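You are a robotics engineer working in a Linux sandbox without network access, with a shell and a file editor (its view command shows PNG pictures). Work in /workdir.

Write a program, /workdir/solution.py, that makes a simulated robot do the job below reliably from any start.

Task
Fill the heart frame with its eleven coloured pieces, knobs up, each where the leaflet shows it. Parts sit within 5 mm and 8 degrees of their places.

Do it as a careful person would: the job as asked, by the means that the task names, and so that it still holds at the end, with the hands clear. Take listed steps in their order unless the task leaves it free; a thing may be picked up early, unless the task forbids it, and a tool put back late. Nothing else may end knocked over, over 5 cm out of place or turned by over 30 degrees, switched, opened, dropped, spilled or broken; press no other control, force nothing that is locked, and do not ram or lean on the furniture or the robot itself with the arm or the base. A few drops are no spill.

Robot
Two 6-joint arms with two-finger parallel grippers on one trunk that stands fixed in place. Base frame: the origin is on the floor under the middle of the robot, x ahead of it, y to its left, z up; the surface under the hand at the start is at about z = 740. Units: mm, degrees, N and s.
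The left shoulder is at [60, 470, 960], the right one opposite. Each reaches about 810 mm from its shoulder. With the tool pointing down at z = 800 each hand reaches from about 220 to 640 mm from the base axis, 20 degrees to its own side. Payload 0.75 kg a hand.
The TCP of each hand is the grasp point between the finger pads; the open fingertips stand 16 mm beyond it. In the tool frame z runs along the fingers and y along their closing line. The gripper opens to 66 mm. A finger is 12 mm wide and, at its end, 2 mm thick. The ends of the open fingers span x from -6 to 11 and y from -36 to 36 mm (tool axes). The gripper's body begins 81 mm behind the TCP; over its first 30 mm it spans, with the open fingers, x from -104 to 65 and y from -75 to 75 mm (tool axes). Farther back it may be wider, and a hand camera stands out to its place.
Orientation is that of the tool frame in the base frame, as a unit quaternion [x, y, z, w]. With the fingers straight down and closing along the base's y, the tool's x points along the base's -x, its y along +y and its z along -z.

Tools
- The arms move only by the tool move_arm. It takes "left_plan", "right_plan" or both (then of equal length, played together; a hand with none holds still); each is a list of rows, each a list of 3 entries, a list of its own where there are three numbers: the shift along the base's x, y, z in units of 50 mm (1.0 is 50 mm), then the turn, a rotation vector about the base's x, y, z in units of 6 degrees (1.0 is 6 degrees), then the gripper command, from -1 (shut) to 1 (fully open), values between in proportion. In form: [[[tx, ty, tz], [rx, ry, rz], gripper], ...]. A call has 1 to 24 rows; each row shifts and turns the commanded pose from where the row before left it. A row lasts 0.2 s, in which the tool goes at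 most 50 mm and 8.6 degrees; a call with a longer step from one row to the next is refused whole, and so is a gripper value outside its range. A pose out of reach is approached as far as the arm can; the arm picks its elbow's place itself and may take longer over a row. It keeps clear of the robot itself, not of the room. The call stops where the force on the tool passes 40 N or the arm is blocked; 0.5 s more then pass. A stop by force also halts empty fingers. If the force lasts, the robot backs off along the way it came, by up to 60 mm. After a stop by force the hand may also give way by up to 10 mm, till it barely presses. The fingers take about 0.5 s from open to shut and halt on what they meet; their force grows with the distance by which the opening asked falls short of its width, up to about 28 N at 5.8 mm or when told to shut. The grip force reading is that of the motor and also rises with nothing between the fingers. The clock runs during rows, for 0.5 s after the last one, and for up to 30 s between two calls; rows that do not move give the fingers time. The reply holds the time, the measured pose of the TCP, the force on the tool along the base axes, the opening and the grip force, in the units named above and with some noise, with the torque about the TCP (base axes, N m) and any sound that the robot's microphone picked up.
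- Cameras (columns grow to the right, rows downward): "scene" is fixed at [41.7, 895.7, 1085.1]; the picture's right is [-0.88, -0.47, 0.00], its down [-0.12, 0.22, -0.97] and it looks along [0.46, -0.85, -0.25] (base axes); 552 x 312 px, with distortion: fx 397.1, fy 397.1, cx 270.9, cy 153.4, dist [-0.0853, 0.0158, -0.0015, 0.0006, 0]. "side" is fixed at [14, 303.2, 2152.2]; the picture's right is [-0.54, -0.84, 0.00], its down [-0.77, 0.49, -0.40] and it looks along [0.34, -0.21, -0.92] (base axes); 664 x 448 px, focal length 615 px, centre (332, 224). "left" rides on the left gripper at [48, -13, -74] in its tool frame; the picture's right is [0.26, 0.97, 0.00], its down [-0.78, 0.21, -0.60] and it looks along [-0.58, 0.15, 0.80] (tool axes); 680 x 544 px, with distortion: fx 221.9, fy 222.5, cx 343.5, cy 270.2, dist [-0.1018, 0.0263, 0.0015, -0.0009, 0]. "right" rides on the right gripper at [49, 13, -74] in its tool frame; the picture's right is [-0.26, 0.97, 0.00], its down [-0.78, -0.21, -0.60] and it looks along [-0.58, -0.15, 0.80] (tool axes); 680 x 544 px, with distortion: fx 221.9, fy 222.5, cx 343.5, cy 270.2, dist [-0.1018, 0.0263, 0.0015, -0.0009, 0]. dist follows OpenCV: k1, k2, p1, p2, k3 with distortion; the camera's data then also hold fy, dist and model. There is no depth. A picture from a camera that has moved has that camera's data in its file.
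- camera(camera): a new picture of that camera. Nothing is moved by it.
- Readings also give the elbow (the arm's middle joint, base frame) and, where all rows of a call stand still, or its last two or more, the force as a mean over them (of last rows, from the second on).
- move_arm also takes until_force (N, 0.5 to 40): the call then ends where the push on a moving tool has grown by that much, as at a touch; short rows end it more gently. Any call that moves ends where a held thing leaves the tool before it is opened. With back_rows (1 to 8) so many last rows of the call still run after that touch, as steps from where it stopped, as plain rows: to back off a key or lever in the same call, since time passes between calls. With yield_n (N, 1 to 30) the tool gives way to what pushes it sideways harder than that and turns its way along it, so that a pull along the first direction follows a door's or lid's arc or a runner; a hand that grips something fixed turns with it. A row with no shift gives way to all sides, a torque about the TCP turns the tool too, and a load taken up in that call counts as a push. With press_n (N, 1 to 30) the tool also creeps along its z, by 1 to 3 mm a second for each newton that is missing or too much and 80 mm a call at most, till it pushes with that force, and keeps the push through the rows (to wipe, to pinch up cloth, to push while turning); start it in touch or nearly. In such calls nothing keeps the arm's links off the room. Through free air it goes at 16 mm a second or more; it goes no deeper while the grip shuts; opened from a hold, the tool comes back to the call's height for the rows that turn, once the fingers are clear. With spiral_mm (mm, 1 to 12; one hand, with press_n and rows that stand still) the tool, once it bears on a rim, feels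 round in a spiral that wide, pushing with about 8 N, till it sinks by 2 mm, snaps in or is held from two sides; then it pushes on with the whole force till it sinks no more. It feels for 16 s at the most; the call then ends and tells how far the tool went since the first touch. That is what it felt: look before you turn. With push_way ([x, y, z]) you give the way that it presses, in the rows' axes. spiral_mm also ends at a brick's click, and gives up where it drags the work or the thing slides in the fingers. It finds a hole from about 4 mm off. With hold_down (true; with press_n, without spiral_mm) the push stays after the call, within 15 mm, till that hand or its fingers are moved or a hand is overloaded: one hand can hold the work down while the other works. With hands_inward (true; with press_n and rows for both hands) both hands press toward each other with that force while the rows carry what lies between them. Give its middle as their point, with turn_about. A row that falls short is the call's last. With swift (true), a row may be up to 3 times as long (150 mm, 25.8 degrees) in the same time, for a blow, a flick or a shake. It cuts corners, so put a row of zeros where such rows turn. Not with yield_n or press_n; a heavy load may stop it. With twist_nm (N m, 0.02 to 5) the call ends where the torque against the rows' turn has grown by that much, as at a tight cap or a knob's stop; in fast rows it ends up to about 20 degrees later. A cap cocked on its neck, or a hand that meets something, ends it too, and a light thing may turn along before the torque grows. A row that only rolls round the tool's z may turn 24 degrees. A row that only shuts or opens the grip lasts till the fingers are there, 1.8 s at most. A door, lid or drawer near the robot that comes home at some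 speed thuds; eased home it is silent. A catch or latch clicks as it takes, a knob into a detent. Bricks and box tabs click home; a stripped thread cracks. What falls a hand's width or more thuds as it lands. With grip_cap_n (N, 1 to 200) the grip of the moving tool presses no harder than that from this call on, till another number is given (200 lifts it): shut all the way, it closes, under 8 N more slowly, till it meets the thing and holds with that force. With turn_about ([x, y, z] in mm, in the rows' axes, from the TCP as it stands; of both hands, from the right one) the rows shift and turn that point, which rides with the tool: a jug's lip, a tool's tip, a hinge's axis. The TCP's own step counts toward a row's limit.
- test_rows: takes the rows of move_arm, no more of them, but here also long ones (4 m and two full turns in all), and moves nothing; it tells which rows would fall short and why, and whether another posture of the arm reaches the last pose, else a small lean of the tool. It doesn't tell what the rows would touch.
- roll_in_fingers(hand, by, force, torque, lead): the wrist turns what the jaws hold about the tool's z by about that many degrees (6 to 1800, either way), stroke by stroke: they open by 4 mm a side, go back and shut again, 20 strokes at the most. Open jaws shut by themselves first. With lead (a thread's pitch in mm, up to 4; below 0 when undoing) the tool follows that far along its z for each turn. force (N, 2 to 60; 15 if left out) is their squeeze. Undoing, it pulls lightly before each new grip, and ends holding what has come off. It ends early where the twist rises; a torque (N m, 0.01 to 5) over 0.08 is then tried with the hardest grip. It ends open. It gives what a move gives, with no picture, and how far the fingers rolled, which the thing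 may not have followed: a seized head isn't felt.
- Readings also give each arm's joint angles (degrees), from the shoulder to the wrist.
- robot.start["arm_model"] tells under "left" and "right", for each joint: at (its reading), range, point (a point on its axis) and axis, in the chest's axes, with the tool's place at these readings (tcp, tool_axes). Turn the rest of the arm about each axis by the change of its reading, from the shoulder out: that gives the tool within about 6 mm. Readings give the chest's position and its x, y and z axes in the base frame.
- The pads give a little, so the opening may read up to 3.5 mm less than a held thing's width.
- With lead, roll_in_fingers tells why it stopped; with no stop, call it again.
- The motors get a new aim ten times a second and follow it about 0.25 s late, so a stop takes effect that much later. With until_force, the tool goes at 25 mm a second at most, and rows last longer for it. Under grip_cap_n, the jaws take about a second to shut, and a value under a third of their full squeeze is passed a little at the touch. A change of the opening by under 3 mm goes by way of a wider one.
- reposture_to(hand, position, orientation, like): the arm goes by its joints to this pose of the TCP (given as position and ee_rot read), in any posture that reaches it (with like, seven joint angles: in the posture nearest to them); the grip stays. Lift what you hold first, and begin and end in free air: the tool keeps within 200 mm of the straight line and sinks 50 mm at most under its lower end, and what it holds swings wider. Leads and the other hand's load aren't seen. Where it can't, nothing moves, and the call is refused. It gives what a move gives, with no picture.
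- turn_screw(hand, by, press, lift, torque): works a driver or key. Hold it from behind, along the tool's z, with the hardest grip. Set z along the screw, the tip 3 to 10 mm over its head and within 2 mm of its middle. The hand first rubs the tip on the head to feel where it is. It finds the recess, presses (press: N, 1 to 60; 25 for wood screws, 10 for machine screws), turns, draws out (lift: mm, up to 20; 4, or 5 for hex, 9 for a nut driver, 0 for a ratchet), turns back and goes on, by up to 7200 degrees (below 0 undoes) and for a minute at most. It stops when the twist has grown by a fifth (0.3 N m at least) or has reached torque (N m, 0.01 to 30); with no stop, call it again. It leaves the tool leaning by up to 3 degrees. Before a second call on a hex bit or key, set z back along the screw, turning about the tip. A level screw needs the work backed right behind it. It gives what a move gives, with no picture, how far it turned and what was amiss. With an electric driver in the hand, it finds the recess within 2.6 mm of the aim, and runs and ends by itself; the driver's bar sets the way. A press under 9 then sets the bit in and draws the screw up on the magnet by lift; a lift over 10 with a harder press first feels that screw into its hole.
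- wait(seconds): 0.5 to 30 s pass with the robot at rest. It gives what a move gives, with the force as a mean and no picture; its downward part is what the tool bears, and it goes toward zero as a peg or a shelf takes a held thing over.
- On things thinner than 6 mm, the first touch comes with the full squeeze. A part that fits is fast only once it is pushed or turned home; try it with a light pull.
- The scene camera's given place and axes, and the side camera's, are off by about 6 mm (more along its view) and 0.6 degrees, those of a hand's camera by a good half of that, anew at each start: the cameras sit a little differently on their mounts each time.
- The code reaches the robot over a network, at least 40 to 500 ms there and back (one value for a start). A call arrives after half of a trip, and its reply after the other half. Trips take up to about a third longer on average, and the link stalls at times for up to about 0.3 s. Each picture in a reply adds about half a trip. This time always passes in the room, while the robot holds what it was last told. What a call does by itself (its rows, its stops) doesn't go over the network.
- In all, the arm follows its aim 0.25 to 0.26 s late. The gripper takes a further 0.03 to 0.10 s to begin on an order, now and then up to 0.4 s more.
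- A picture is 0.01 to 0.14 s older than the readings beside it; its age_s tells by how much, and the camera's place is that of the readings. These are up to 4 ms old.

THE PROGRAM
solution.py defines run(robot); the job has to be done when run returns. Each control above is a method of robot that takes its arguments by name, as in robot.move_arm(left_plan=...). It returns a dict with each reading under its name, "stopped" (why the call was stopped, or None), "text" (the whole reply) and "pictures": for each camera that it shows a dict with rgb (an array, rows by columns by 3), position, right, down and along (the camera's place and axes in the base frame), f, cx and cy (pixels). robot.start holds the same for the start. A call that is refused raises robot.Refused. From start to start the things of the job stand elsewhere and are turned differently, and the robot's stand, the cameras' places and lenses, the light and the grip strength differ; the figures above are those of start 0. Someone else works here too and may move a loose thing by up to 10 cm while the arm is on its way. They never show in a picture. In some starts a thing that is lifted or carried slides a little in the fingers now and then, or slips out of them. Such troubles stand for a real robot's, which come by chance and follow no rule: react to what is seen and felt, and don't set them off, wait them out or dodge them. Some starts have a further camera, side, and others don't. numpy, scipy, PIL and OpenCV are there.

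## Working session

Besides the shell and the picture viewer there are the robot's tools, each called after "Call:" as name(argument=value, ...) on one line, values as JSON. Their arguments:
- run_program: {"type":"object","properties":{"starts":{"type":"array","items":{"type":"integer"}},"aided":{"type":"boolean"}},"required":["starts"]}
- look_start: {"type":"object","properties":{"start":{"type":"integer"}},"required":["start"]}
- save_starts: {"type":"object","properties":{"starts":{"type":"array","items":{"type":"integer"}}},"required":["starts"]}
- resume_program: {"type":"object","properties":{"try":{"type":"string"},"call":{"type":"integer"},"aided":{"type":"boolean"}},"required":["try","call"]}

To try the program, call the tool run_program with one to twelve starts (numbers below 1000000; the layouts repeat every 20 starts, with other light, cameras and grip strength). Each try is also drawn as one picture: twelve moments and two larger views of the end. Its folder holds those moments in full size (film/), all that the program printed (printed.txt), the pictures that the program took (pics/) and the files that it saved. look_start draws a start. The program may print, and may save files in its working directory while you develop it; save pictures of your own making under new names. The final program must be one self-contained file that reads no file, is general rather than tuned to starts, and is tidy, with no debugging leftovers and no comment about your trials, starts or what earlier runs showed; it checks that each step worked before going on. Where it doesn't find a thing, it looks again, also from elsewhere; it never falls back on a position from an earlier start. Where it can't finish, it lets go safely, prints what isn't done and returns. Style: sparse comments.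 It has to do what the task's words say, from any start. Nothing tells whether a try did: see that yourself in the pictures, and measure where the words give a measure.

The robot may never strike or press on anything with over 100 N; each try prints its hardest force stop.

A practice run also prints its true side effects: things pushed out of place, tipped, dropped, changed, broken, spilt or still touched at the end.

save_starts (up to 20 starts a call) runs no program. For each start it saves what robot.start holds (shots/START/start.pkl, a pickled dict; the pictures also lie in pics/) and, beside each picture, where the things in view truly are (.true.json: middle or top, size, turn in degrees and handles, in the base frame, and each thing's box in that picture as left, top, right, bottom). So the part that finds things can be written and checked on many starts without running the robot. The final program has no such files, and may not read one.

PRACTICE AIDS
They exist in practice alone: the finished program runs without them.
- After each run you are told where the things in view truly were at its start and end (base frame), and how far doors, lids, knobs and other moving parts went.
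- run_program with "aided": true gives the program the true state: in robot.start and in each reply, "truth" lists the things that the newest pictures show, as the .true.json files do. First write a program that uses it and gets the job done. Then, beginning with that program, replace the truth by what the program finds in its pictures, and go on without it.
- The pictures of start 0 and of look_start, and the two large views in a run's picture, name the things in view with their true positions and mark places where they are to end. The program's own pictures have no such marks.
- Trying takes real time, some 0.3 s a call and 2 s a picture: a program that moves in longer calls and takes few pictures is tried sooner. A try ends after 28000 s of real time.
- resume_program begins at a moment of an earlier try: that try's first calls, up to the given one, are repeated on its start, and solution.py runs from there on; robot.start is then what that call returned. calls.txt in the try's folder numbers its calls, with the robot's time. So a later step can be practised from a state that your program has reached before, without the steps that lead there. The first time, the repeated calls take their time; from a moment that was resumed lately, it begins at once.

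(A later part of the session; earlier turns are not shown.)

```bash
cd /workdir && cat src/c_world.py
```

```text
class World:
    """A Kalman filter over the arms' reading errors, the camera mounts and the poses of all things."""
    ERROR = np.r_[np.array([0.4, 0.5, 0.6, 1, 1, 1.5, 0.5, 0.5]) * DEG, np.tile([3, 3, 3] + [1.5 * DEG] * 3, 2),
                  np.full(4, 1.5 * DEG)]
    DRIFT = spread(2, 2, 0.5, 0.5)

    def __init__(self, kinematics):
        self.kinematics = kinematics
        blocks = {}
        for hand in HANDS:
            blocks["error", hand] = np.diag(self.ERROR ** 2)
            blocks["drift", hand] = self.DRIFT
            blocks["mount", hand] = spread(2.5, 3.5, 0.3, 0.3)
        blocks.update({name: np.eye(6) for name in SHAPES})
        ends = np.cumsum([len(block) for block in blocks.values()])
        self.index = {key: slice(end - len(block), end) for (key, block), end in zip(blocks.items(), ends)}
        self.covariance = block_diag(*blocks.values())
        self.values = {key: np.zeros(len(block)) for key, block in blocks.items() if key[0] in ("error", "drift")}
        self.poses = {("mount", hand): pose(at, np.array(turn) * DEG) for hand, (at, turn) in MOUNTS.items()}
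        self.holder, self.posture, self.last_seen = {}, {}, {}

    def known(self, names=SHAPES):
        return [name for name in names if name in self.poses]

    def error_basis(self, hand, reading):
        """The ways in which a tool may lie off its reading: joint zeros, sag, and offsets in tool and base axes."""
        arm = self.kinematics[hand]
        joints = arm.joints(reading)
        jacobian = arm.jacobian(joints)
        sag = jacobian[:, 1:3] * (norm(arm.wrist(reading)[:2]) / 500, np.sin(joints[1] + joints[2]))
        turns = jacobian[:, 1:5] * np.repeat([0, 1], 3)[:, None]
        return np.c_[jacobian, sag, np.eye(6), np.kron(np.eye(2), reading[:3, :3].T), turns]

    def persistence(self, hand, reading):
        step = twist(inv(self.posture.get(hand, reading)) @ reading)
        return np.exp(-(2 + norm(step[:3]) + 150 * norm(step[3:])) / 600)

    def tool(self, hand, reading):
        return moved(reading, self.error_basis(hand, reading) @ self.values["error", hand]
                     + self.persistence(hand, reading) * self.values["drift", hand])

    def reading_for(self, hand, tool):
        reading = tool
        for _ in range(3):
            reading = tool @ inv(self.tool(hand, reading)) @ reading
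        return reading

    def camera(self, view):
        return self.tool(view.hand, view.reading) @ self.poses["mount", view.hand]

    def advance(self, hand, reading):
        keep, drift = self.persistence(hand, reading), self.index["drift", hand]
        self.values["drift", hand] *= keep
        self.covariance[drift] *= keep
        self.covariance[:, drift] *= keep
        self.covariance[drift, drift] += (1 - keep ** 2) * self.DRIFT
        self.posture[hand] = reading

    def rows(self, key, block=np.eye(6)):
        rows = np.zeros((len(block), len(self.covariance)))
        rows[:, self.index[key]] = block
        return rows

    def tool_rows(self, hand):
        return self.rows(("error", hand), self.error_basis(hand, self.posture[hand])) + self.rows(("drift", hand))

    def correct(self, rows, prior, step, posterior):
        gain = self.covariance @ rows.T @ inv(prior)
        change = gain @ step
        self.covariance -= gain @ (prior - posterior) @ gain.T
        self.covariance = (self.covariance + self.covariance.T) / 2
        for key in self.values:
            self.values[key] += change[self.index[key]]
        for key in self.poses:
            self.poses[key] = moved(self.poses[key], change[self.index[key]])

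    def constrain(self, name, misfit, sigma):
        """Takes in that a function of a thing's pose is zero."""
        value = misfit(self.poses[name])
        slope = np.array([misfit(moved(self.poses[name], step)) - value for step in 1e-4 * np.eye(6)]).T / 1e-4
        rows = self.rows(name, slope)
        prior = rows @ self.covariance @ rows.T + np.diag(np.square(sigma))
        self.correct(rows, prior, -value, np.zeros_like(prior))

    def rest(self, name, height):
        self.constrain(name, lambda at: np.r_[at[2, 3] - height, at[2, :2]], (0.1, 0.001, 0.001))

    def loosen(self, name, covariance):
        self.covariance[self.index[name], self.index[name]] += covariance

    def forget(self, name):
        if name in self.poses:
            self.last_seen[name] = self.where(name)
            del self.poses[name]
            self.holder.pop(name, None)

    def put(self, name, at, covariance):
        self.forget(name)
        self.covariance[self.index[name]] = self.covariance[:, self.index[name]] = 0
        self.poses[name] = at
        self.loosen(name, covariance)

    def reparent(self, name, rows):
        change = np.eye(len(self.covariance))
        change[self.index[name]] += rows
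        self.covariance = change @ self.covariance @ change.T

    def attach(self, name, hand, reading):
        """From here on the piece's pose is kept in the tool frame, with its knob between the pads."""
        self.advance(hand, reading)
        self.poses[name] = inv(self.tool(hand, reading)) @ self.poses[name]
        self.reparent(name, -adjoint(inv(self.poses[name])) @ self.tool_rows(hand))
        self.holder[name] = hand
        self.loosen_held(name, spread(1.5, 0.6, 0.7, 3))

    def loosen_held(self, name, covariance):
        rocking = np.r_[0, 0, 0, np.cross(self.poses[name][1, :3], (0, 0, 1))] * 3 * DEG
        self.loosen(name, covariance + np.outer(rocking, rocking))
        axis = np.array([(0, 0, PLATE + 4), (0, 0, KNOB_TOP)])
        self.constrain(name, lambda at: place(at, axis)[:, 1], (0.4, 0.4))
        self.constrain(name, lambda at: at[1, 2:3], (0.7 * DEG,))

    def slackness(self, name):
        """How a held piece can slip: along the pads, rocking between them, and round its knob."""
        ways = adjoint(inv(self.poses[name]) @ pose(PAD))[:, [0, 2, 4]] * (3, 3, 7 * DEG)
        return ways @ ways.T + spread(0.3, 0.3, 0.5, 8)

    def detach(self, name, reading):
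        hand = self.holder.pop(name)
        self.advance(hand, reading)
        self.reparent(name, adjoint(inv(self.poses[name])) @ self.tool_rows(hand))
        self.poses[name] = self.tool(hand, reading) @ self.poses[name]

    def where(self, name):
        hand = self.holder.get(name)
        return self.tool(hand, self.posture[hand]) @ self.poses[name] if hand else self.poses[name]

    def sight_test(self, view, name, at):
        """A function that tells which points of a thing the other things hide."""
        eye = self.camera(view)[:3, 3]
        others = {other: self.where(other) for other in self.known(PIECES) if other != name}
        solids = [planes @ inv(there) for other, there in others.items() if norm(there[:3, 3] - at[:3, 3]) < 220
                  for planes in (PIECES[other].plate, PIECES[other].knob)]

        def hidden(shift, points, kind):
            points = place(at @ shift, points)
            result = np.zeros(len(points), bool)
            for planes in solids:
                result |= crossed(planes, eye, points)
            if name in PIECES:
                result |= crossed(PIECES[name].knob @ inv(at @ shift), eye, points) & (kind != KNOB)
                if "frame" in self.poses:
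                    for height in TABLE + RIM - np.array([1.0, 4.0]):
                        share = (height - points[:, 2]) / (eye[2] - points[:, 2])
                        passing = place(inv(self.poses["frame"]), points + share[:, None] * (eye - points))
                        result |= ((share > 0) & (heart_distance(passing, POCKET) > 0)
                                   & (heart_distance(passing, OUTER) < 0))
            return result

        return hidden

    def fit(self, view, name, at=None, covariance=None):
        """Fits a thing where it is believed to be, or at a trial pose."""
        hand, camera = view.hand, self.camera(view)
        rows = self.rows(name) if at is None else 0 * self.rows(name)
        at = self.where(name) if at is None else at
        relative = inv(camera) @ at
        rows -= adjoint(inv(relative)) @ self.rows(("mount", hand))
        if self.holder.get(name) != hand:
            rows -= adjoint(inv(at) @ self.tool(hand, view.reading)) @ self.tool_rows(hand)
        prior = rows @ self.covariance @ rows.T + spread(0.15, 0.2, 0.2, 0.1)
        if covariance is not None:
            prior = prior + covariance
        result = Fit(view, SHAPES[name], relative, prior, self.sight_test(view, name, at))
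        result.rows, result.pose = rows, at
        return result

    def accept(self, fit):
        self.correct(fit.rows, fit.prior, fit.step, inv(inv(fit.prior) + fit.information))

    def enter(self, view):
        """Gets ready for a picture; empty fingers show how the camera sits on its mount."""
        self.advance(view.hand, view.reading)
        key = "mount", view.hand
        if view.hand not in self.holder.values() and view.free.all():
            rows = -adjoint(self.poses[key]) @ self.rows(key)
            prior = rows @ self.covariance @ rows.T + spread(0.2, 0.3, 0.2, 0.2)
            fit = Fit(view, view.fingers, inv(self.poses[key]), prior, lambda shift, points, kind: kind < 0)
            if fit.quality > 0.5:
                fit.rows = rows
                self.accept(fit)
        if view.free.all():
            view.mask_fingers(self.poses[key])

    def shifted(self, view, name, covariance):
        """Whether a thing fits the picture clearly better some way off."""
        self.enter(view)
        quality = self.fit(view, name).quality
        return quality < 0.8 and self.fit(view, name, covariance=covariance).quality > max(0.6, quality + 0.15)

    def see(self, view, names=SHAPES, focus=None):
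        """Takes in the named things, nearest first, and gives the fit of each; less is asked of the one in focus."""
        self.enter(view)
        eye = self.camera(view)[:3, 3]
        distance = {name: norm(self.where(name)[:3, 3] - eye) - 150 * (name == "frame") for name in self.known(names)}
        fits = {}
        for name in sorted(distance, key=distance.get):
            fits[name] = fit = self.fit(view, name)
            fit.good = fit.quality > (0.42 if name == focus else 0.57) and fit.extent > 45 and fit.surprise < 6
            if fit.good:
                self.accept(fit)
        return fits

    def trials(self, view, name, centre, half):
        """Poses at which a picture may show a thing: lying flat or, where it is crowded, propped up."""
        plan = Plan(self, view, TABLE + SHAPES[name].face, centre, half)
        if not plan.valid.any():
            return
        if name == "frame":
            yield from ((score, flat(x, y, TABLE, yaw), False) for score, x, y, yaw in frame_guesses(plan))
            return
        plan.even_out()
        eye = self.camera(view)[:3, 3]
        for score, x, y, yaw in piece_guesses(plan, PIECES[name], self.room_for(view, plan)):
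            at = flat(x, y, TABLE, yaw)
            ray = (eye - at[:3, 3]) / (eye[2] - TABLE)
            inside = "frame" in self.poses and heart_distance((inv(self.poses["frame"]) @ at)[:2, 3], POCKET) < 0
            yield score, pose(FLOOR * inside * ray) @ at, False
            if self.crowded(name, at):
                yield from ((score, pose(height * ray) @ at, True) for height in (8, 18))

    def plausible(self, view, name, fit):
        """Whether a fit shows enough of the thing, in its own colour and not where another piece is."""
        if fit.share < 0.45 or name not in PIECES:
            return fit.share >= 0.45
        at = moved(fit.pose, fit.step)
        return has_colour(PIECES[name], fit.face, view.ceiling) and all(
            norm((self.where(other) - at)[:3, 3]) > 12 for other in self.known(PIECES) if other != name)

    def find(self, name, views, centre, half, least=0.57):
        """Searches pictures for a thing around a place; true if it was found with at least that quality."""
        finds = []
        for view in views:
            self.enter(view)
            for score, at, propped in self.trials(view, name, centre, half):
                fit = self.fit(view, name, at, spread(4, 5, 9, 5) if propped else spread(4, 0.2, 0.2, 5))
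                quality = fit.quality - 0.12 * propped - 0.3 * max(0, 0.7 - fit.knob) * (name in PIECES)
                if quality > least and self.plausible(view, name, fit):
                    merit = quality * min(1, fit.share / 0.8) * min(1, fit.extent / 100) + 0.3 * score
                    finds.append((merit, view, moved(at, fit.step), None if propped else at[2, 3]))
        if not finds:
            return False
        _, view, at, height = max(finds, key=lambda find: find[0])
        self.put(name, at, spread(10, 6, 7, 7))
        if height is not None:
            self.rest(name, height)
        self.see(view, [name], name)
        return True

    def confirm(self, view, name):
        """Follows a piece that fits clearly better elsewhere, and forgets one that doesn't fit at all."""
        self.enter(view)
        quality, leeway = self.fit(view, name).quality, spread(4, 0, 0, 6)
        if quality < 0.72 and self.shifted(view, name, leeway):
            self.loosen(name, leeway)
            quality = self.fit(view, name).quality
        if quality < 0.72:
            self.find(name, [view], self.poses[name][:2, 3], (160, 160), max(0.57, quality + 0.15))
        if not self.see(view, focus=name)[name].good:
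            self.forget(name)

    def find_leaflet(self, views, centre, half):
        plans = []
        for view in views:
            self.enter(view)
            plans.append(Plan(self, view, TABLE, centre, half))
        for score, x, y, yaw in leaflet_guesses(plans)[:1]:
            self.put("leaflet", flat(x, y, TABLE, yaw), spread(8, 1, 0.5, 1.5))
            if score > 0.25 and sum(self.see(view, ["leaflet"])["leaflet"].good for view in views) >= 2:
                return True
        self.forget("leaflet")
        return False

    def room_for(self, view, plan):
        """Where in a plan a piece may be looked for: not among the leaflet's drawings."""
        room = np.ones(plan.valid.shape)
        if "leaflet" in self.poses:
            planes = (Leaflet.solid - (0, 0, 0, 5)) @ inv(self.poses["leaflet"])
            room *= ~crossed(planes, self.camera(view)[:3, 3], plan.points.reshape(-1, 3)).reshape(room.shape)
        return room

    def crowded(self, name, at):
        """Whether a piece at this pose would lie on the frame or on another piece."""
        points = place(at, PIECES[name].marks[:, :3])
        if "frame" in self.poses and heart_distance(place(inv(self.poses["frame"]), points), OUTER).min() < 4:
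            return True
        return any(outside(PIECES[other].sides, place(inv(self.where(other)), points)[:, :2]).min() < 4
                   for other in self.known(PIECES) if other != name and other not in self.holder)
```

```bash
cd /workdir && cat src/d_motion.py src/e_planner.py
```

```text
class Setback(Exception):
    """A step didn't work; the piece is to be looked at and tried again."""


class Arm:
    """Moves an arm to given readings, aiming past them by what its joints are found to lag."""
    BAND = np.array([0.15, 0.95, 0.3, 0.25, 0.25, 0.35]) * DEG

    def __init__(self, robot, hand, kinematics):
        self.robot, self.hand, self.kinematics = robot, hand, kinematics
        self.note(robot.start)
        self.grip = 1
        picture = robot.start["pictures"][hand]
        camera = self.camera_pose(picture)
        self.mount = pose(MOUNTS[hand][0], twist(inv(self.reading) @ camera)[3:])
        self.camera_shift = camera[:3, 3] - (self.reading @ self.mount)[:3, 3]
        self.first_view = View(hand, picture, self.reading, self.width)
        self.forget_lag()

    @staticmethod
    def camera_pose(picture):
        axes = np.array([picture["right"], picture["down"], picture["along"]]).T
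        return pose(picture["position"], Rotation.from_matrix(axes).as_rotvec())

    def note(self, reply):
        self.reading = pose(reply[self.hand + "_position"], Rotation.from_quat(reply[self.hand + "_ee_rot"]).as_rotvec())
        self.width = reply[self.hand + "_width"]

    def forget_lag(self):
        """The lag is the unknown offset of the commanded pose, each joint's bias, and its friction band."""
        self.aim, self.lag = self.reading, np.r_[np.zeros(12), self.BAND]
        joints = np.r_[np.full(6, 0.2 * DEG), 0.25 * self.BAND]
        self.lag_covariance = block_diag(spread(3, 8, 0.6, 0.4), np.diag(joints ** 2))

    def look(self):
        picture = self.robot.camera(camera=self.hand)["pictures"][self.hand]
        self.reading = pose(-self.camera_shift) @ self.camera_pose(picture) @ inv(self.mount)
        return View(self.hand, picture, self.reading, self.width)

    def lag_rows(self, joints, ways):
        offset = block_diag(self.kinematics.tool(joints)[:3, :3].T, np.eye(3))
        return np.c_[np.linalg.solve(self.kinematics.jacobian(joints), offset), np.eye(6), np.diag(ways)]

    def learn(self, before, ways):
        joints = self.kinematics.joints(self.reading)
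        distance = min(norm(joints - before), 1)
        self.lag_covariance[6:12, 6:12] += np.diag((0.004 + 0.15 * distance) * self.BAND ** 2)
        sliding = (joints - before) * ways > 0.05 * DEG
        rows = self.lag_rows(joints, ways)
        miss = wrap(self.kinematics.joints(self.aim) - joints) - rows @ self.lag
        noise = self.BAND * np.where(sliding, 0.2, np.where(ways == 0, 2, 0.35))
        gain = self.lag_covariance @ rows.T @ inv(rows @ self.lag_covariance @ rows.T + np.diag(noise ** 2))
        self.lag += gain @ miss
        self.lag_covariance -= gain @ rows @ self.lag_covariance

    def send(self, rows):
        plan = self.hand + "_plan"
        try:
            reply = self.robot.move_arm(**{plan: rows})
            trouble = reply["stopped"]
            if not trouble and "out of reach" in reply["text"]:
                trouble = "out of reach"
                reply = self.robot.move_arm(**{plan: [[[0, 0, 0.3], [0, 0, 0], float(self.grip)]]})
            self.note(reply)
        except self.robot.Refused as refusal:
            trouble = f"refused: {refusal}"
        if trouble:
            self.forget_lag()
            raise Setback(f"the {self.hand} arm was stopped ({trouble})")

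    def play(self, aims):
        rows = []
        for aim in aims:
            shift = (aim[:3, 3] - self.aim[:3, 3]) / 50
            turn = twist(aim @ inv(self.aim))[3:] / (6 * DEG)
            count = int(max(norm(shift) / 0.95, norm(turn) / 1.4)) + 1
            rows += [[(shift / count).tolist(), (turn / count).tolist(), float(self.grip)]] * count
            self.aim = aim
        for first in range(0, len(rows), 24):
            self.send(rows[first:first + 24])
        miss = twist(inv(self.reading) @ self.aim)
        if norm(miss[:3]) > 45 or norm(miss[3:]) > 6 * DEG:
            self.forget_lag()
            raise Setback(f"the {self.hand} arm didn't get there")

    def follow(self, path, free=True):
        """Goes through joint postures; free tells that nothing is touched on the way."""
        before = previous = self.kinematics.joints(self.reading)
        ways, aims = np.zeros(6), []
        for joints in path:
            stirring = np.abs(joints - previous) > 0.02 * DEG
            turned = np.where(stirring, np.sign(joints - previous), ways)
            if not aims:
                aims.append(self.kinematics.tool(previous + self.lag_rows(previous, 0.8 * turned) @ self.lag))
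            before = np.where(turned != ways, previous, before)
            ways, previous = turned, np.where(stirring, joints, previous)
            aims.append(self.kinematics.tool(joints + self.lag_rows(joints, ways) @ self.lag))
        self.play(aims)
        if free:
            self.learn(before, ways)

    def relax(self):
        joints = self.kinematics.joints(self.reading)
        return self.kinematics.tool(joints + self.lag_rows(joints, np.zeros(6)) @ self.lag)

    def open(self, opening):
        """Takes the strain off the joints first, so that the arm doesn't spring when the fingers let go."""
        self.play([self.relax()])
        self.grip = opening / 33 - 1
        self.play([self.aim] * 2)

    def holds(self):
        return self.grip < -0.9 and 7 < self.width < 16


def leaned(lean):
    return about("y", np.pi - np.asarray(lean))


def raised(tool, by):
    return pose((0, 0, by)) @ tool


class Planner:
    """Chooses hands, grasps, spots and routes that are in reach and clear of everything."""
    BETWEEN_HANDS = 330, 0, TABLE
    YAWS, LEANS = np.arange(0, 360, 10) * DEG, np.arange(-30, 36, 5) * DEG
    LIMITS = np.array([(-150, -60, 22, -125, 14, -166), (150, 78.5, 150, 125, 120, 166)]) * DEG
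    EASY = np.array([(-110, -40, 45, -70, 32, -125), (110, 68, 135, 70, 110, 125)]) * DEG
    BODY = np.array([(x, y, z) for xs, z in (((-104, -50, 10, 65), -81), ((-135, -30, 70), -130), ((-100, 60), -210))
                     for x in xs for y in (-75, -25, 25, 75)]
                    + [(66, -30, -58), (66, 30, -58), (-26, -60, -52), (-26, 60, -52)], float)
    TIPS = np.array([(x, side * y, z) for x, y, z in ((0, 35, 16), (-12, 48, -18), (20, 60, -40)) for side in (1, -1)])

    def __init__(self, world):
        self.world, self.tabletop, self.misgivings = world, None, Counter()
        sines, cosines = np.sin(self.LEANS), np.cos(self.LEANS)
        heights = PLATE + 3 + 7 * cosines + np.maximum(7 * sines, -4.2 * sines)
        self.grasps = (about("z", self.YAWS)[:, None] @ flat(0, 0, heights) @ leaned(self.LEANS) @ pose(-PAD))
        self.awkward = np.square(self.LEANS / DEG / np.where(self.LEANS > 0, 16, 20))

    def mark_tabletop(self):
        """Only the ground between the things is known to be table."""
        world = self.world
        points = [place(world.where(name), lifted(SHAPES[name].outline, 0))[:, :2]
                  for name in world.known(["frame", *PIECES])]
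        self.tabletop = hull(np.vstack(points))

    def strain(self, hand, tools, opening=0.0, handled=None, slack=0.0):
        """How uneasy tool poses are; infinite where they are out of reach or touch something."""
        world, arm = self.world, self.world.kinematics[hand]
        joints = arm.joints(tools)
        below, above = ((joints - easy) / (limit - easy) for easy, limit in zip(self.EASY, self.LIMITS))
        tight = [np.maximum(below, above).clip(0)]
        body = place(tools, self.BODY)
        tight.append((58 - body[..., 2].min(-1, keepdims=True) + TABLE) / 20)
        tight.append((170 - norm(body[..., :2] - arm.shoulder[:2], axis=-1).min(-1, keepdims=True)) / 70)
        beyond = np.concatenate([body, place(tools, self.TIPS)], -2)[..., ::2] - (PLATFORM_FRONT, PLATFORM_TOP)
        tight.append((45 - beyond.max(-1).min(-1, keepdims=True)) / 25)
        if "leaflet" in world.poses:
            planes = Leaflet.solid @ inv(world.poses["leaflet"])
            tight.append((50 - outside(planes, body).min(-1, keepdims=True)) / 35)
        knobs = [place(world.where(name), np.array([(0, 0, KNOB_TOP - 1)]))[0]
                 for name in world.known(PIECES) if name != handled and name not in world.holder]
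        if knobs:
            knobs = place(inv(tools), np.array(knobs))
            knobs[..., 1] = np.abs(knobs[..., 1]) - opening / 2
            gap = np.minimum(*(outside(part, knobs) for part in Fingers.parts[:2])) - KNOB_RADIUS
            tight.append((8 - gap.min(-1, keepdims=True)) / 7)
        tight = np.concatenate(tight, -1).clip(0)
        return np.where(tight.max(-1) > 1 + slack, np.inf, 4 * np.square(tight).sum(-1))

    def grasp_costs(self, hand, name, at, opening):
        tools = at[..., None, None, :, :] @ self.grasps
        return self.strain(hand, tools, opening, name) + 0.3 * self.strain(hand, raised(tools, HOVER), slack=0.1)

    def route(self, hand, start, goal, cargo=None):
        """Tool poses from start to goal, turning the way that the roll joint allows; None if there are none."""
        world, arm = self.world, self.world.kinematics[hand]
        ends = np.array([start, goal])
        joints = arm.joints(ends)
        rough = joints[:, 0] - joints[:, 5]
        yaws = rough + wrap(heading(ends) - rough)
        rests = about("z", -yaws) @ ends
        swing = twist(inv(rests[0]) @ rests[1])[3:]
        count = int(max(norm(goal[:3, 3] - start[:3, 3]) / 28, np.hypot(yaws[1] - yaws[0], norm(swing)) / (7 * DEG))) + 2
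        even = np.linspace(0, 1, count + 1)[1:]
        share = 0.6 * even + 0.4 * even ** 2 * (3 - 2 * even)
        best = np.inf, None
        for pivot, pace, bulge in product((0, arm.hand), (1, 0.5, 2), ((0, 0), (-60, 0), (-130, 0), (60, 0))):
            tools = about("z", yaws[0] + share ** pace * (yaws[1] - yaws[0])) @ rests[0] @ pose(turn=np.outer(share, swing))
            anchors = ends[:, :3, 3] - pivot * ends[:, :3, 2] * (1, 1, 0)
            tools[:, :3, 3] = (anchors[0] + np.outer(share, anchors[1] - anchors[0]) + pivot * tools[:, :3, 2] * (1, 1, 0)
                               + np.outer(4 * share * (1 - share), (*bulge, 0)))
            cost = self.strain(hand, tools, slack=0.25).mean() + abs(bulge[0]) / 60 + 0.3 * (pace != 1) + pivot / 500
            if np.abs(np.diff(arm.joints(tools), axis=0)).max() > 45 * DEG:
                continue
            if cargo:
                cost += max(0, outside(self.tabletop, tools[:, :2, 3]).max()) / 10
                if "leaflet" in world.poses:
                    planes = Leaflet.solid @ inv(world.poses["leaflet"])
                    cost += 2 * max(0, PIECES[cargo].radius + 20 - outside(planes, tools[:, :3, 3] - (0, 0, 30)).min())
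            if cost < best[0]:
                best = cost, tools
            if best[0] < 1:
                break
        return best[1]

    def free_spots(self, name):
        world, radius = self.world, PIECES[name].radius
        spots = np.array(list(product(np.arange(200, 700, 25), np.arange(-500, 501, 25), [TABLE])))
        frame, margin = (world.poses["frame"], 12) if "frame" in world.poses else (world.last_seen["frame"], 100)
        gaps = [-outside(self.tabletop, spots[:, :2]) + radius / 2,
                heart_distance(place(inv(frame), spots), OUTER) - margin]
        if "leaflet" in world.poses:
            gaps.append(outside(Leaflet.solid @ inv(world.poses["leaflet"]), spots + (0, 0, 60)) - 50)
        gaps += [outside(PIECES[other].sides, place(inv(world.where(other)), spots)[:, :2]) - 12
                 for other in world.known(PIECES) if other != name]
        return spots[np.min(gaps, 0) > radius]

    def transfer(self, name, goal, opening, may_stage=True):
        """The hand, the grasp and where the piece goes next: its goal, or a spot where it can be taken anew."""
        at, goals = self.world.where(name), goal @ PIECES[name].twins
        taking = {hand: self.grasp_costs(hand, name, at, opening) + self.awkward + self.misgivings[name, hand]
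                  for hand in HANDS}
        leaving = {hand: 2 * self.grasp_costs(hand, name, goals, RELEASE) for hand in HANDS}
        options = []
        for hand in HANDS:
            turns = np.abs(wrap(heading(goals) - heading(at)))[:, None, None]
            costs = taking[hand] + leaving[hand] + 0.3 * turns
            for twin, yaw, lean in zip(*np.unravel_index(np.argsort(costs, None)[:12], costs.shape)):
                options.append((costs[twin, yaw, lean], hand, self.grasps[yaw, lean], goals[twin], True))
        least = min(option[0] for option in options)
        spots = self.free_spots(name) if may_stage and least > 7 else np.zeros((0, 3))
        handy = np.minimum(norm(spots - goal[:3, 3], axis=1), norm(spots - self.BETWEEN_HANDS, axis=1))
        for spot in spots[np.argsort(handy)[:90:2]]:
            there = {hand: self.grasp_costs(hand, name, pose(spot), OPENING) for hand in HANDS}
            for turn, yaw in enumerate(self.YAWS):
                shifted = {hand: np.roll(there[hand], -turn, 0) for hand in HANDS}
                onward = min((shifted[hand] + leaving[hand] + self.awkward).min() for hand in HANDS)
                for hand in HANDS:
                    costs = taking[hand] + shifted[hand] + 0.3 * abs(wrap(yaw - heading(at)))
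                    options.append((6 + onward + costs.min(), hand, self.grasps[summit(-costs)], flat(*spot, yaw), False))
        for cost, hand, grasp, target, final in sorted(options, key=lambda option: option[0])[:25]:
            if np.isfinite(cost) and self.route(hand, raised(at @ grasp, HOVER), raised(target @ grasp, HOVER),
                                                name) is not None:
                return hand, grasp, target, final
        raise Setback("it is out of reach")

    def distrust(self, name, hand, grasp):
        """Makes grasps like one that went wrong less likely to be chosen again."""
        cosines = (np.trace(self.grasps[..., :3, :3] @ grasp[:3, :3].T, axis1=-2, axis2=-1) - 1) / 2
        self.misgivings[name, hand] += 3 * ramp(cosines, np.cos(40 * DEG), 1)

    def parking(self, name, hand):
        """A free spot nearby for the piece in a hand."""
        at, held = self.world.where(name), self.world.poses[name]
        spots = self.free_spots(name)
        targets = pose(spots)[:, None] @ about("z", heading(at) + self.YAWS)
        costs = (self.strain(hand, targets @ inv(held), OPENING, name, slack=0.2) + np.abs(wrap(self.YAWS))
                 + norm(spots - at[:3, 3], axis=1)[:, None] / 60)
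        if not np.isfinite(costs).any():
            raise Setback("there is no spot to put it down")
        return targets[summit(-costs)]

    def viewpoint(self, point, distance, yaw, hands=HANDS):
        """A hand and a tool pose whose camera looks down on a point, turned about as asked."""
        tools = (flat(*point, TABLE) @ about("z", self.YAWS)[:, None] @ leaned(self.LEANS)
                 @ pose((-40, 0, 74 - distance)))
        costs = np.array([self.strain(hand, tools) + 0.5 * self.awkward
                          + 4 * np.square(wrap(self.YAWS - yaw))[:, None] for hand in hands])
        best = summit(-costs)
        if not np.isfinite(costs[best]):
            raise Setback("no camera can look there")
        return hands[best[0]], tools[best[1:]]

    def gaps(self, name, poses, neighbours):
        """The room between a piece at some poses and each of its neighbours."""
        piece, gaps = PIECES[name], []
        for other in neighbours:
            relative, shape = inv(self.world.where(other)) @ poses, PIECES[other]
            pairs = ((place(relative, lifted(piece.outline, 0)), shape.sides),
                     (place(inv(relative), lifted(shape.outline, 0)), piece.sides))
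            gaps.append(np.max([(corners[..., :2] @ sides[:, :2].T + sides[:, 2]).min(-2).max(-1)
                                for corners, sides in pairs], 0))
        return gaps

    def drop_pose(self, name, slot, neighbours):
        """The pose near a slot that leaves the most room to the rim and to the pieces that are in."""
        shifts = np.arange(-3, 3.1, 0.25)
        steps = np.array(list(product(shifts, shifts, np.array([-1, -0.5, 0, 0.5, 1]) * DEG)))
        trials = slot @ flat(steps[:, 0], steps[:, 1], 0, steps[:, 2])
        corners = place(inv(self.world.poses["frame"]) @ trials, lifted(PIECES[name].outline, 0))
        gaps = np.minimum([INSET - heart_distance(corners, POCKET).max(1), *self.gaps(name, trials, neighbours)], 2.5)
        merit = gaps.min(0) + 0.2 * gaps.sum(0) - 0.03 * np.square(steps * (1, 1, 2 / DEG)).sum(1)
        return trials[merit.argmax()]
```

```bash
cd /workdir && cat src/f_job.py; cat src/z_debug.py; cat tmp/lost.py
```

```text
class Job:
    AREA = (500, 0), (320, 700)

    def __init__(self, robot):
        kinematics = {hand: Kinematics(robot.start, hand) for hand in HANDS}
        self.arms = {hand: Arm(robot, hand, kinematics[hand]) for hand in HANDS}
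        self.world = World(kinematics)
        self.planner = Planner(self.world)
        self.parked, self.placed, self.in_the_way = set(), set(), set()

    def tool(self, hand):
        return self.world.tool(hand, self.arms[hand].reading)

    def move(self, hand, tools, free=True):
        arm = self.arms[hand]
        self.parked.discard(hand)
        arm.follow([arm.kinematics.joints(self.world.reading_for(hand, tool)) for tool in tools], free)

    def glide(self, hand, goal, step=8.0, free=True):
        start = self.tool(hand)
        change = twist(inv(start) @ goal)
        count = int(max(norm(change[:3]) / step, norm(change[3:]) / (4 * DEG))) + 1
        self.move(hand, moved(start, np.outer(np.arange(1, count + 1) / count, change)), free)

    def miss(self, hand, goal, point):
        """How far a point of the tool is from its goal, and the turn still needed, in base axes."""
        tool = self.tool(hand)
        return np.r_[(goal - tool)[:3] @ np.r_[point, 1], twist(goal @ inv(tool))[3:]]

    def align(self, hand, goal, point, across, upward):
        """Brings a point of the tool to its goal; the last of the way is made without the sticky shoulder."""
        arm = self.arms[hand]
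        allowed = np.array([across, across, upward, 1.4 * DEG, 1.4 * DEG, 0.8 * DEG])
        for _ in range(4):
            miss = self.miss(hand, goal, point)
            if (np.abs(miss) < allowed).all():
                break
            if norm(miss[:2]) > 3 or (np.abs(miss) > allowed)[2:5].any():
                self.glide(hand, goal)
                continue
            joints = arm.kinematics.joints(arm.reading)
            axes = np.kron(np.eye(2), self.tool(hand)[:3, :3])
            slope = axes @ adjoint(pose(-point)) @ arm.kinematics.jacobian(joints) * (1, 0, 1, 1, 1, 1) / allowed[:, None]
            step = np.linalg.solve(slope.T @ slope + np.eye(6) / (2 * DEG) ** 2, slope.T @ (miss / allowed))
            arm.follow([joints + step])
        return (np.abs(self.miss(hand, goal, point)) < 1.5 * allowed).all()

    def rise(self, hand):
        tool = self.tool(hand)
        lack = TABLE + HOVER + 15 - place(tool, PAD[None])[0, 2]
        if lack > 8:
            self.glide(hand, raised(tool, lack + 5), 12)

    def travel(self, hand, goal, cargo=None):
        for other in set(HANDS) - {hand}:
            self.park(other)
        self.fly(hand, goal, cargo)

    def fly(self, hand, goal, cargo=None):
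        self.rise(hand)
        start = self.tool(hand)
        path = self.planner.route(hand, start, goal, cargo)
        if path is None and cargo is None:
            home = self.home(hand)
            legs = [self.planner.route(hand, start, home), self.planner.route(hand, home, goal)]
            path = None if any(leg is None for leg in legs) else np.concatenate(legs)
        if path is None:
            raise Setback("there is no clear way")
        self.move(hand, path)

    def home(self, hand):
        return pose(self.arms[hand].kinematics.shoulder + (270, 0, 10)) @ leaned(0)

    def park(self, hand):
        if hand not in self.parked:
            self.fly(hand, self.home(hand))
            self.parked.add(hand)

    def look_at(self, point, distance, yaw):
        """A picture from above; a hand that holds a piece takes it itself."""
        cargo = next(iter(self.world.holder), None)
        hand, tool = self.planner.viewpoint(point, distance, yaw, [*self.world.holder.values()] or HANDS)
        if not cargo:
            self.arms[hand].grip = 1
        self.travel(hand, tool, cargo)
        return self.arms[hand].look()

    def sweep(self, yaw=0.0):
        """Pictures of the whole work area."""
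        views = []
        for hand, side in zip(HANDS, (1, -1)):
            self.arms[hand].grip = 1
            for x, y, lean in ((380, 390, 0), (440, 390, 30), (430, 130, 30), (370, 130, 0)):
                tool = flat(x, side * y, TABLE + 220, -side * yaw) @ leaned(lean * DEG)
                if self.attempt("looking around", self.travel, hand, tool):
                    views.append(self.arms[hand].look())
        if not views:
            raise Setback("the cameras can't be brought over the table")
        return views

    def find_all(self, views):
        world = self.world
        coloured = [name for name in PIECES if not PIECES[name].grey]
        for names in (coloured, ["frame"], ["leaflet"], PIECES):
            for name in names:
                if name == "leaflet" and name not in world.poses:
                    world.find_leaflet(views, *self.AREA)
                elif name not in world.poses and world.find(name, views, *self.AREA):
                    for view in views:
                        world.see(view, [name])
        return len(world.known()) == len(SHAPES)

    def survey(self):
        for yaw in (0, 50, -35):
            if self.find_all(self.sweep(yaw * DEG)):
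                break
        if "frame" not in self.world.poses:
            raise Setback("the frame wasn't found")
        self.planner.mark_tabletop()

    def search(self, name):
        """Looks for a lost thing around its last place, then everywhere."""
        world, near = self.world, self.world.last_seen.get(name)
        for distance, yaw in ((240, 0), (300, 80), (300, -80)) if near is not None else ():
            view = self.look_at(near[:2, 3], distance, yaw * DEG)
            world.see(view)
            if world.find(name, [view], near[:2, 3], (240, 240)):
                return
        for yaw in (0, 50) if not world.holder else ():
            if world.find(name, self.sweep(yaw * DEG), *self.AREA):
                return
        raise Setback(f"the {name} wasn't found")

    def follow_frame(self):
        """Finds a frame that has been moved; the pieces in it are expected to have gone along."""
        world = self.world
        before = world.last_seen["frame"]
        self.search("frame")
        for name in world.known(self.placed):
            world.put(name, world.poses["frame"] @ inv(before) @ world.poses[name], spread(3, 0.5, 0.3, 2))

    def slot(self, name):
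        """The piece's place in the frame, turned as near as its symmetry allows to how it lies."""
        slots = self.world.poses["frame"] @ flat(*PIECES[name].slot, FLOOR) @ PIECES[name].twins
        return slots[np.abs(wrap(heading(slots) - heading(self.world.where(name)))).argmin()]

    def seated(self, name):
        if len(self.world.known([name, "frame"])) < 2 or name in self.in_the_way:
            return False
        off = inv(self.slot(name)) @ self.world.where(name)
        return norm(off[:2, 3]) < 4 and abs(off[2, 3]) < 2.5 and tilt(off) < 4 * DEG and abs(heading(off)) < 5 * DEG

    def check_grip(self, name, hand):
        if not self.arms[hand].holds():
            raise Setback("it slipped out")

    def sight_piece(self, name, hand, doubt):
        world, view = self.world, self.arms[hand].look()
        expected = world.where(name)
        world.loosen(name, doubt)
        world.confirm(view, name)
        if name not in world.poses or norm((world.where(name) - expected)[:3, 3]) > 20:
            raise Setback("it isn't where it was")

    def pick(self, name, hand, grasp, opening):
        world, arm = self.world, self.arms[hand]
        arm.grip = 1
        self.travel(hand, raised(world.where(name) @ grasp, HOVER + 5))
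        self.sight_piece(name, hand, spread(1.5, 0, 0, 2))
        arm.grip = opening / 33 - 1
        self.glide(hand, world.where(name) @ pose((0, 0, 23)) @ grasp, 12)
        self.sight_piece(name, hand, spread(0.7, 0, 0, 1))
        self.align(hand, world.where(name) @ pose((0, 0, 21)) @ grasp, PAD, 1.5, 4)
        self.glide(hand, world.where(name) @ pose((0, 0, 1)) @ grasp)
        self.align(hand, world.where(name) @ grasp, PAD, 1, 1.5)
        arm.open(0)
        if not arm.holds():
            world.forget(name)
            raise Setback("the fingers missed the knob")
        world.attach(name, hand, arm.reading)
        self.in_the_way.discard(name)
        self.glide(hand, raised(self.tool(hand), 14), 5)
        self.rise(hand)
        self.sight_held(name, hand)

    def sight_held(self, name, hand, strict=True):
        """Measures how the piece sits in the fingers, and whatever else is in view."""
        world = self.world
        self.check_grip(name, hand)
        world.loosen_held(name, spread(0.2, 0.2, 0.3, 0.3))
        view = self.arms[hand].look()
        if world.shifted(view, name, world.slackness(name)):
            world.loosen(name, world.slackness(name))
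        fits = world.see(view, focus=name)
        if strict and not fits[name].good and not PIECES[name].grey:
            raise Setback("it can't be made out in the fingers")
        return fits

    def carrying(self, name, at):
        """The tool pose that brings the held piece to a pose."""
        return at @ inv(self.world.poses[name])

    def offset(self, name, hand, at):
        return (inv(at) @ self.tool(hand) @ self.world.poses[name])[:3, 3]

    def lower(self, name, hand, at):
        """Lowers the held piece till it stands at a pose; false if it bears on something higher."""
        for depth in (1, 2.5, 4):
            self.glide(hand, self.carrying(name, raised(at, -depth)), 4, free=False)
            self.check_grip(name, hand)
            if self.offset(name, hand, at)[2] < 1:
                return True
        return self.offset(name, hand, at)[2] < 2.5

    def let_go(self, name, hand, opening, height=None):
        world, arm = self.world, self.arms[hand]
        world.detach(name, arm.reading)
        world.loosen(name, spread(1.2, 2, 3, 1.5))
        if height is not None:
            world.rest(name, height)
        arm.open(opening)
        self.glide(hand, raised(self.tool(hand), 24), 5)

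    def set_down(self, name, hand, spot):
        self.travel(hand, self.carrying(name, raised(spot, HOVER)), name)
        self.sight_held(name, hand, strict=False)
        self.glide(hand, self.carrying(name, raised(spot, 8)))
        self.let_go(name, hand, OPENING, TABLE if self.lower(name, hand, spot) else None)

    def frame_stayed(self, fits):
        """Judges by the frame and the pieces in it; a frame that has gone is looked for."""
        shown = [fits[name] for name in self.world.known(["frame", *self.placed]) if fits[name].extent > 45]
        if sum((fit.quality - 0.55) * fit.extent for fit in shown) >= 0:
            return True
        self.world.forget("frame")
        self.follow_frame()
        return False

    def sight_frame(self, name, hand):
        if not self.frame_stayed(self.sight_held(name, hand)):
            raise Setback("the frame wasn't where it was")

    def line_up(self, name, hand, attempt):
        """Brings the held piece just over its gap and gives the pose to go down to; later attempts feel around."""
        world = self.world
        reach = 0 if attempt < 2 else 0.5 * attempt ** 0.7
        aside = pose((reach * np.cos(2.4 * attempt), reach * np.sin(2.4 * attempt), 0))

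        def over(height):
            return raised(self.planner.drop_pose(name, self.slot(name), world.known(self.placed)) @ aside, height)

        self.glide(hand, self.carrying(name, over(PLATE + 5.5)))
        for _ in range(4):
            self.sight_frame(name, hand)
            before = self.tool(hand)
            there = self.align(hand, self.carrying(name, over(PLATE + 4)), world.poses[name][:3, 3], 0.6, 2.3)
            if there and norm((self.tool(hand) - before)[:2, 3]) < 2.5:
                break
        return over(4)

    def snug(self, name, hand):
        """Slides a piece that has entered its gap against its neighbours, and sets it on the floor."""
        slot = self.slot(name)
        push = self.world.poses["frame"][:3, :2] @ PIECES[name].snug
        height = min(2.5, self.offset(name, hand, slot)[2] - 0.5)
        self.glide(hand, self.carrying(name, raised(pose(3 * push) @ slot, height)), 2, free=False)
        return self.lower(name, hand, pose(push) @ slot @ pose(self.offset(name, hand, slot) * (1, 1, 0)))

    def insert(self, name, hand, target):
        world = self.world
        self.travel(hand, self.carrying(name, raised(target, HOVER - FLOOR)), name)
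        self.sight_frame(name, hand)
        for attempt in range(6):
            down = self.lower(name, hand, self.line_up(name, hand, attempt)) and self.snug(name, hand)
            world.loosen("frame", spread(0.3, 0, 0, 0.1))
            for other in world.known(self.placed):
                world.loosen(other, spread(0.6, 0, 0, 0.7))
            if down:
                self.let_go(name, hand, RELEASE, TABLE + FLOOR)
                self.arms[hand].grip = 1
                self.rise(hand)
                self.sight_piece(name, hand, spread(0.5, 0, 0, 0.5))
                return
            self.glide(hand, raised(self.tool(hand), 16), 5)
            world.loosen(name, 0.1 * world.slackness(name))
        self.blame_neighbour(name)
        raise Setback("it doesn't go in")

    def blame_neighbour(self, name):
        """The piece that reaches farthest into the gap is to be set anew."""
        neighbours = self.world.known(self.placed)
        gap, worst = min(zip(self.planner.gaps(name, self.slot(name), neighbours), neighbours), default=(1, None))
        if gap < 0:
            self.placed.remove(worst)
            self.in_the_way.add(worst)

    def unload(self, name, hand, here):
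        """Puts a held piece on a free spot or, as a last resort, straight down."""
        world, arm = self.world, self.arms[hand]
        arm.play([arm.aim] * 2)
        world.advance(hand, arm.reading)
        if not arm.holds():
            world.forget(name)
        elif here:
            at = world.where(name)
            self.lower(name, hand, raised(at, TABLE - at[2, 3]))
            self.let_go(name, hand, RELEASE)
        else:
            self.set_down(name, hand, self.planner.parking(name, hand))

    def recover(self):
        """Leaves the hands empty and up after a setback."""
        for attempt in range(5):
            try:
                for name, hand in list(self.world.holder.items()):
                    self.unload(name, hand, attempt > 2)
                for hand, arm in self.arms.items():
                    if arm.grip < -0.9:
                        arm.open(RELEASE)
                    self.rise(hand)
                return
            except Setback as setback:
                print(f"recovering: {setback}")

    def advance(self, name):
        """One step for a piece: into its place, or to a spot from where it can get there."""
        world = self.world
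        if "frame" not in world.poses:
            self.follow_frame()
        if name not in world.poses:
            self.search(name)
        if not self.seated(name):
            opening = RELEASE + 4 if world.crowded(name, world.where(name)) else OPENING
            hand, grasp, target, final = self.planner.transfer(name, self.slot(name), opening)
            try:
                self.pick(name, hand, grasp, opening)
                (self.insert if final else self.set_down)(name, hand, target)
            except Setback:
                self.planner.distrust(name, hand, grasp)
                raise
        if self.seated(name):
            self.placed.add(name)

    def inspect(self):
        """Looks at the frame from two sides, and closely at each piece that isn't plainly in its place."""
        world, plain = self.world, set()
        if "frame" not in world.poses:
            self.follow_frame()
        for yaw in (-50, 50):
            view = self.look_at(place(world.poses["frame"], np.array([(0, 12, 0)]))[0, :2], 230, yaw * DEG)
            fits = world.see(view)
            if self.frame_stayed(fits):
                plain |= {name for name in self.placed - plain
                          if fits[name].good and not world.shifted(view, name, spread(3, 4, 5, 4))}
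        for name in sorted(self.placed - plain):
            world.confirm(self.look_at(world.where(name)[:2, 3], 170, 0), name)
        self.placed = {name for name in PIECES if self.seated(name)}

    def attempt(self, subject, step, *arguments):
        try:
            step(*arguments)
            return True
        except Setback as setback:
            print(f"{subject}: {setback}")
            self.recover()
            return False

    def work(self):
        self.survey()
        for _ in range(3):
            tries = Counter()
            while due := [name for name in PIECES if name not in self.placed and tries[name] < 8]:
                tries[due[0]] += 1
                self.attempt(due[0], self.advance, due[0])
            if self.attempt("final check", self.inspect) and len(self.placed) == len(PIECES):
                return

    def finish(self):
        self.recover()
        for hand in HANDS:
            self.attempt("parking", self.park, hand)
        missing = [name for name in PIECES if name not in self.placed]
        print("Not in place: " + ", ".join(missing) if missing else "All eleven pieces are in place.")


def run(robot):
    job = Job(robot)
    try:
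        job.work()
    except (Setback, robot.Refused, np.linalg.LinAlgError) as trouble:
        print(f"Stopped early: {trouble}")
    finally:
        job.finish()


import pickle, time, traceback, copy
np.set_printoptions(precision=1, suppress=True, linewidth=200)
LOG = dict(calls=[], sees=[], marks=[])
class Proxy:
    def __init__(s, r): s.r = r; s.start = r.start; s.Refused = r.Refused; s.n = 0; s.t = 0
    def __getattr__(s, k):
        def f(**kw):
            o = getattr(s.r, k)(**kw); s.n += 1; s.t = o.get('t', s.t)
            e = {a: b for a, b in o.items() if a not in ('pictures', 'text')}
            e['pictures'] = {c: {a: b for a, b in p.items() if a != 'rgb'} for c, p in o.get('pictures', {}).items()}
            LOG['calls'].append((k, kw, e)); s.last = e
            if o.get('stopped'): print('   !!', s.n, o['stopped'])
            return o
        return f
DBG = open('debug.txt', 'w'); _print = print
def print(*a): _print(*a); say('PRINT', *a)
def say(*a): _print(f'[{PX.n} {PX.t:.0f}s]', *a, file=DBG, flush=True)
def snap(w): return dict(poses=copy.deepcopy(w.poses), values=copy.deepcopy(w.values), holder=dict(w.holder), posture=dict(w.posture), covariance=w.covariance.copy())
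def fmt(T): return np.r_[T[:3, 3], heading(T) / DEG, tilt(T) / DEG]
def hook(cls, name):
    def deco(g):
        f = getattr(cls, name); setattr(cls, name, lambda *a, **k: g(f, *a, **k))
    return deco
@hook(Arm, 'look')
def _(f, s):
    v = f(s); v.n = PX.n; v.width = s.width; return v
@hook(World, 'see')
def _(f, s, view, names=SHAPES, focus=None):
    if names is SHAPES: LOG['sees'].append((view.n, view.hand, view.reading, view.width, snap(s)))
    r = f(s, view, names, focus)
    if names is SHAPES:
        say('  see', view.hand[0], ' '.join(f'{n[:3]}{"" if x.good else "!"}{x.quality*100:.0f}' + (f'(s{x.surprise:.0f})' if getattr(x, 'surprise', 0) > 3.5 else '') for n, x in r.items() if x.extent > 45),
            *[f'| {n[:3]} off {fmt(inv(JOB.slot(n)) @ s.where(n))} held {twist(s.poses[n])[:3]}' for n in s.holder if 'frame' in s.poses])
    return r
@hook(World, 'shifted')
def _(f, s, view, name, c):
    r = f(s, view, name, c)
    if r: say('  LOOSENED', name)
    return r
@hook(World, 'find')
def _(f, s, name, views, *a):
    r = f(s, name, views, *a); say('find' if r or len(a) < 3 else 'norival', name, [getattr(v, 'n', 0) for v in views][-1], fmt(s.poses[name]) if r else 'NOT FOUND'); return r
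@hook(World, 'find_leaflet')
def _(f, s, *a):
    r = f(s, *a); say('find leaflet', fmt(s.poses['leaflet']) if r else 'NOT FOUND'); return r
@hook(Planner, 'transfer')
def _(f, s, name, *a):
    r = f(s, name, *a); say('PLAN', name, r[0], 'lean', round(np.arcsin(-r[1][2, 0]) / DEG), 'final' if r[3] else f'stage {fmt(r[2])}', 'from', fmt(s.world.where(name))); return r
@hook(Job, 'align')
def _(f, s, hand, goal, point, *a):
    n = PX.n; u = np.repeat([1, DEG], 3); m = s.miss(hand, goal, point) / u; r = f(s, hand, goal, point, *a); say('  align', PX.n - n, m, '->', s.miss(hand, goal, point) / u); return r
@hook(Job, 'lower')
def _(f, s, name, hand, at):
    n = PX.n; r = f(s, name, hand, at); say('  lower', PX.n - n, 'OK' if r else 'BLOCKED', fmt(inv(at) @ s.tool(hand) @ s.world.poses[name]), PX.last[hand + '_contact_force']); return r
@hook(Job, 'advance')
def _(f, s, name):
    f(s, name); say('DONE' if name in s.placed else 'STAGED', name, fmt(inv(s.slot(name)) @ s.world.where(name)) if name in s.world.poses and 'frame' in s.world.poses else '')
@hook(Job, 'inspect')
def _(f, s):
    f(s)
    say('INSPECT', *[n[:3] + ('' if n in s.placed else '!') + (' %.1f' % norm((inv(s.slot(n)) @ s.world.where(n))[:3, 3]) if n in s.world.poses and 'frame' in s.world.poses else '') for n in PIECES])
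@hook(Job, '__init__')
def _(f, s, robot):
    global JOB
    JOB = s; f(s, robot)
_run = run
def run(robot):
    global PX
    PX = Proxy(robot); t = time.process_time()
    LOG['start'] = robot.start
    try: _run(PX)
    except Exception: print('CRASH', traceback.format_exc())
    finally:
        say('cpu', round(time.process_time() - t), 'bands', [a.lag[12:] / DEG * 10 for a in JOB.arms.values()])
        LOG['end'] = snap(JOB.world); pickle.dump(LOG, open('log.pkl', 'wb'))
import sys;sys.path.insert(0,'/workdir')
from rl import *
from ev import track
ims=[]
for d,name,ns in (('28','blue rhomboid',(233,235,238)),('28','white triangle',(426,428,431)),('37','white triangle',(229,232,235)),('34','white triangle',(306,308,311))):
    R=Run(d)
    for n in ns:
        W,v=R.at(n);W.see(v);t=[t for t in R.L['calls'][n-1][2]['truth'] if t['name']==name]
        print(d,n,t and {k:t[0][k] for k in ('centre','yaw','tilt')})
        c=v.project(place(inv(W.camera(v))@W.poses['frame'],np.array([(0,15,10.)])))[0].astype(int)
        im=np.pad((v.rgb*150).clip(0,255).astype(np.uint8)[...,::-1],((200,200),(200,200),(0,0)))[c[1]+90:c[1]+310,c[0]+70:c[0]+330]
        ims.append(cv2.resize(im,None,fx=2,fy=2,interpolation=cv2.INTER_CUBIC))
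tile(ims,3)
```

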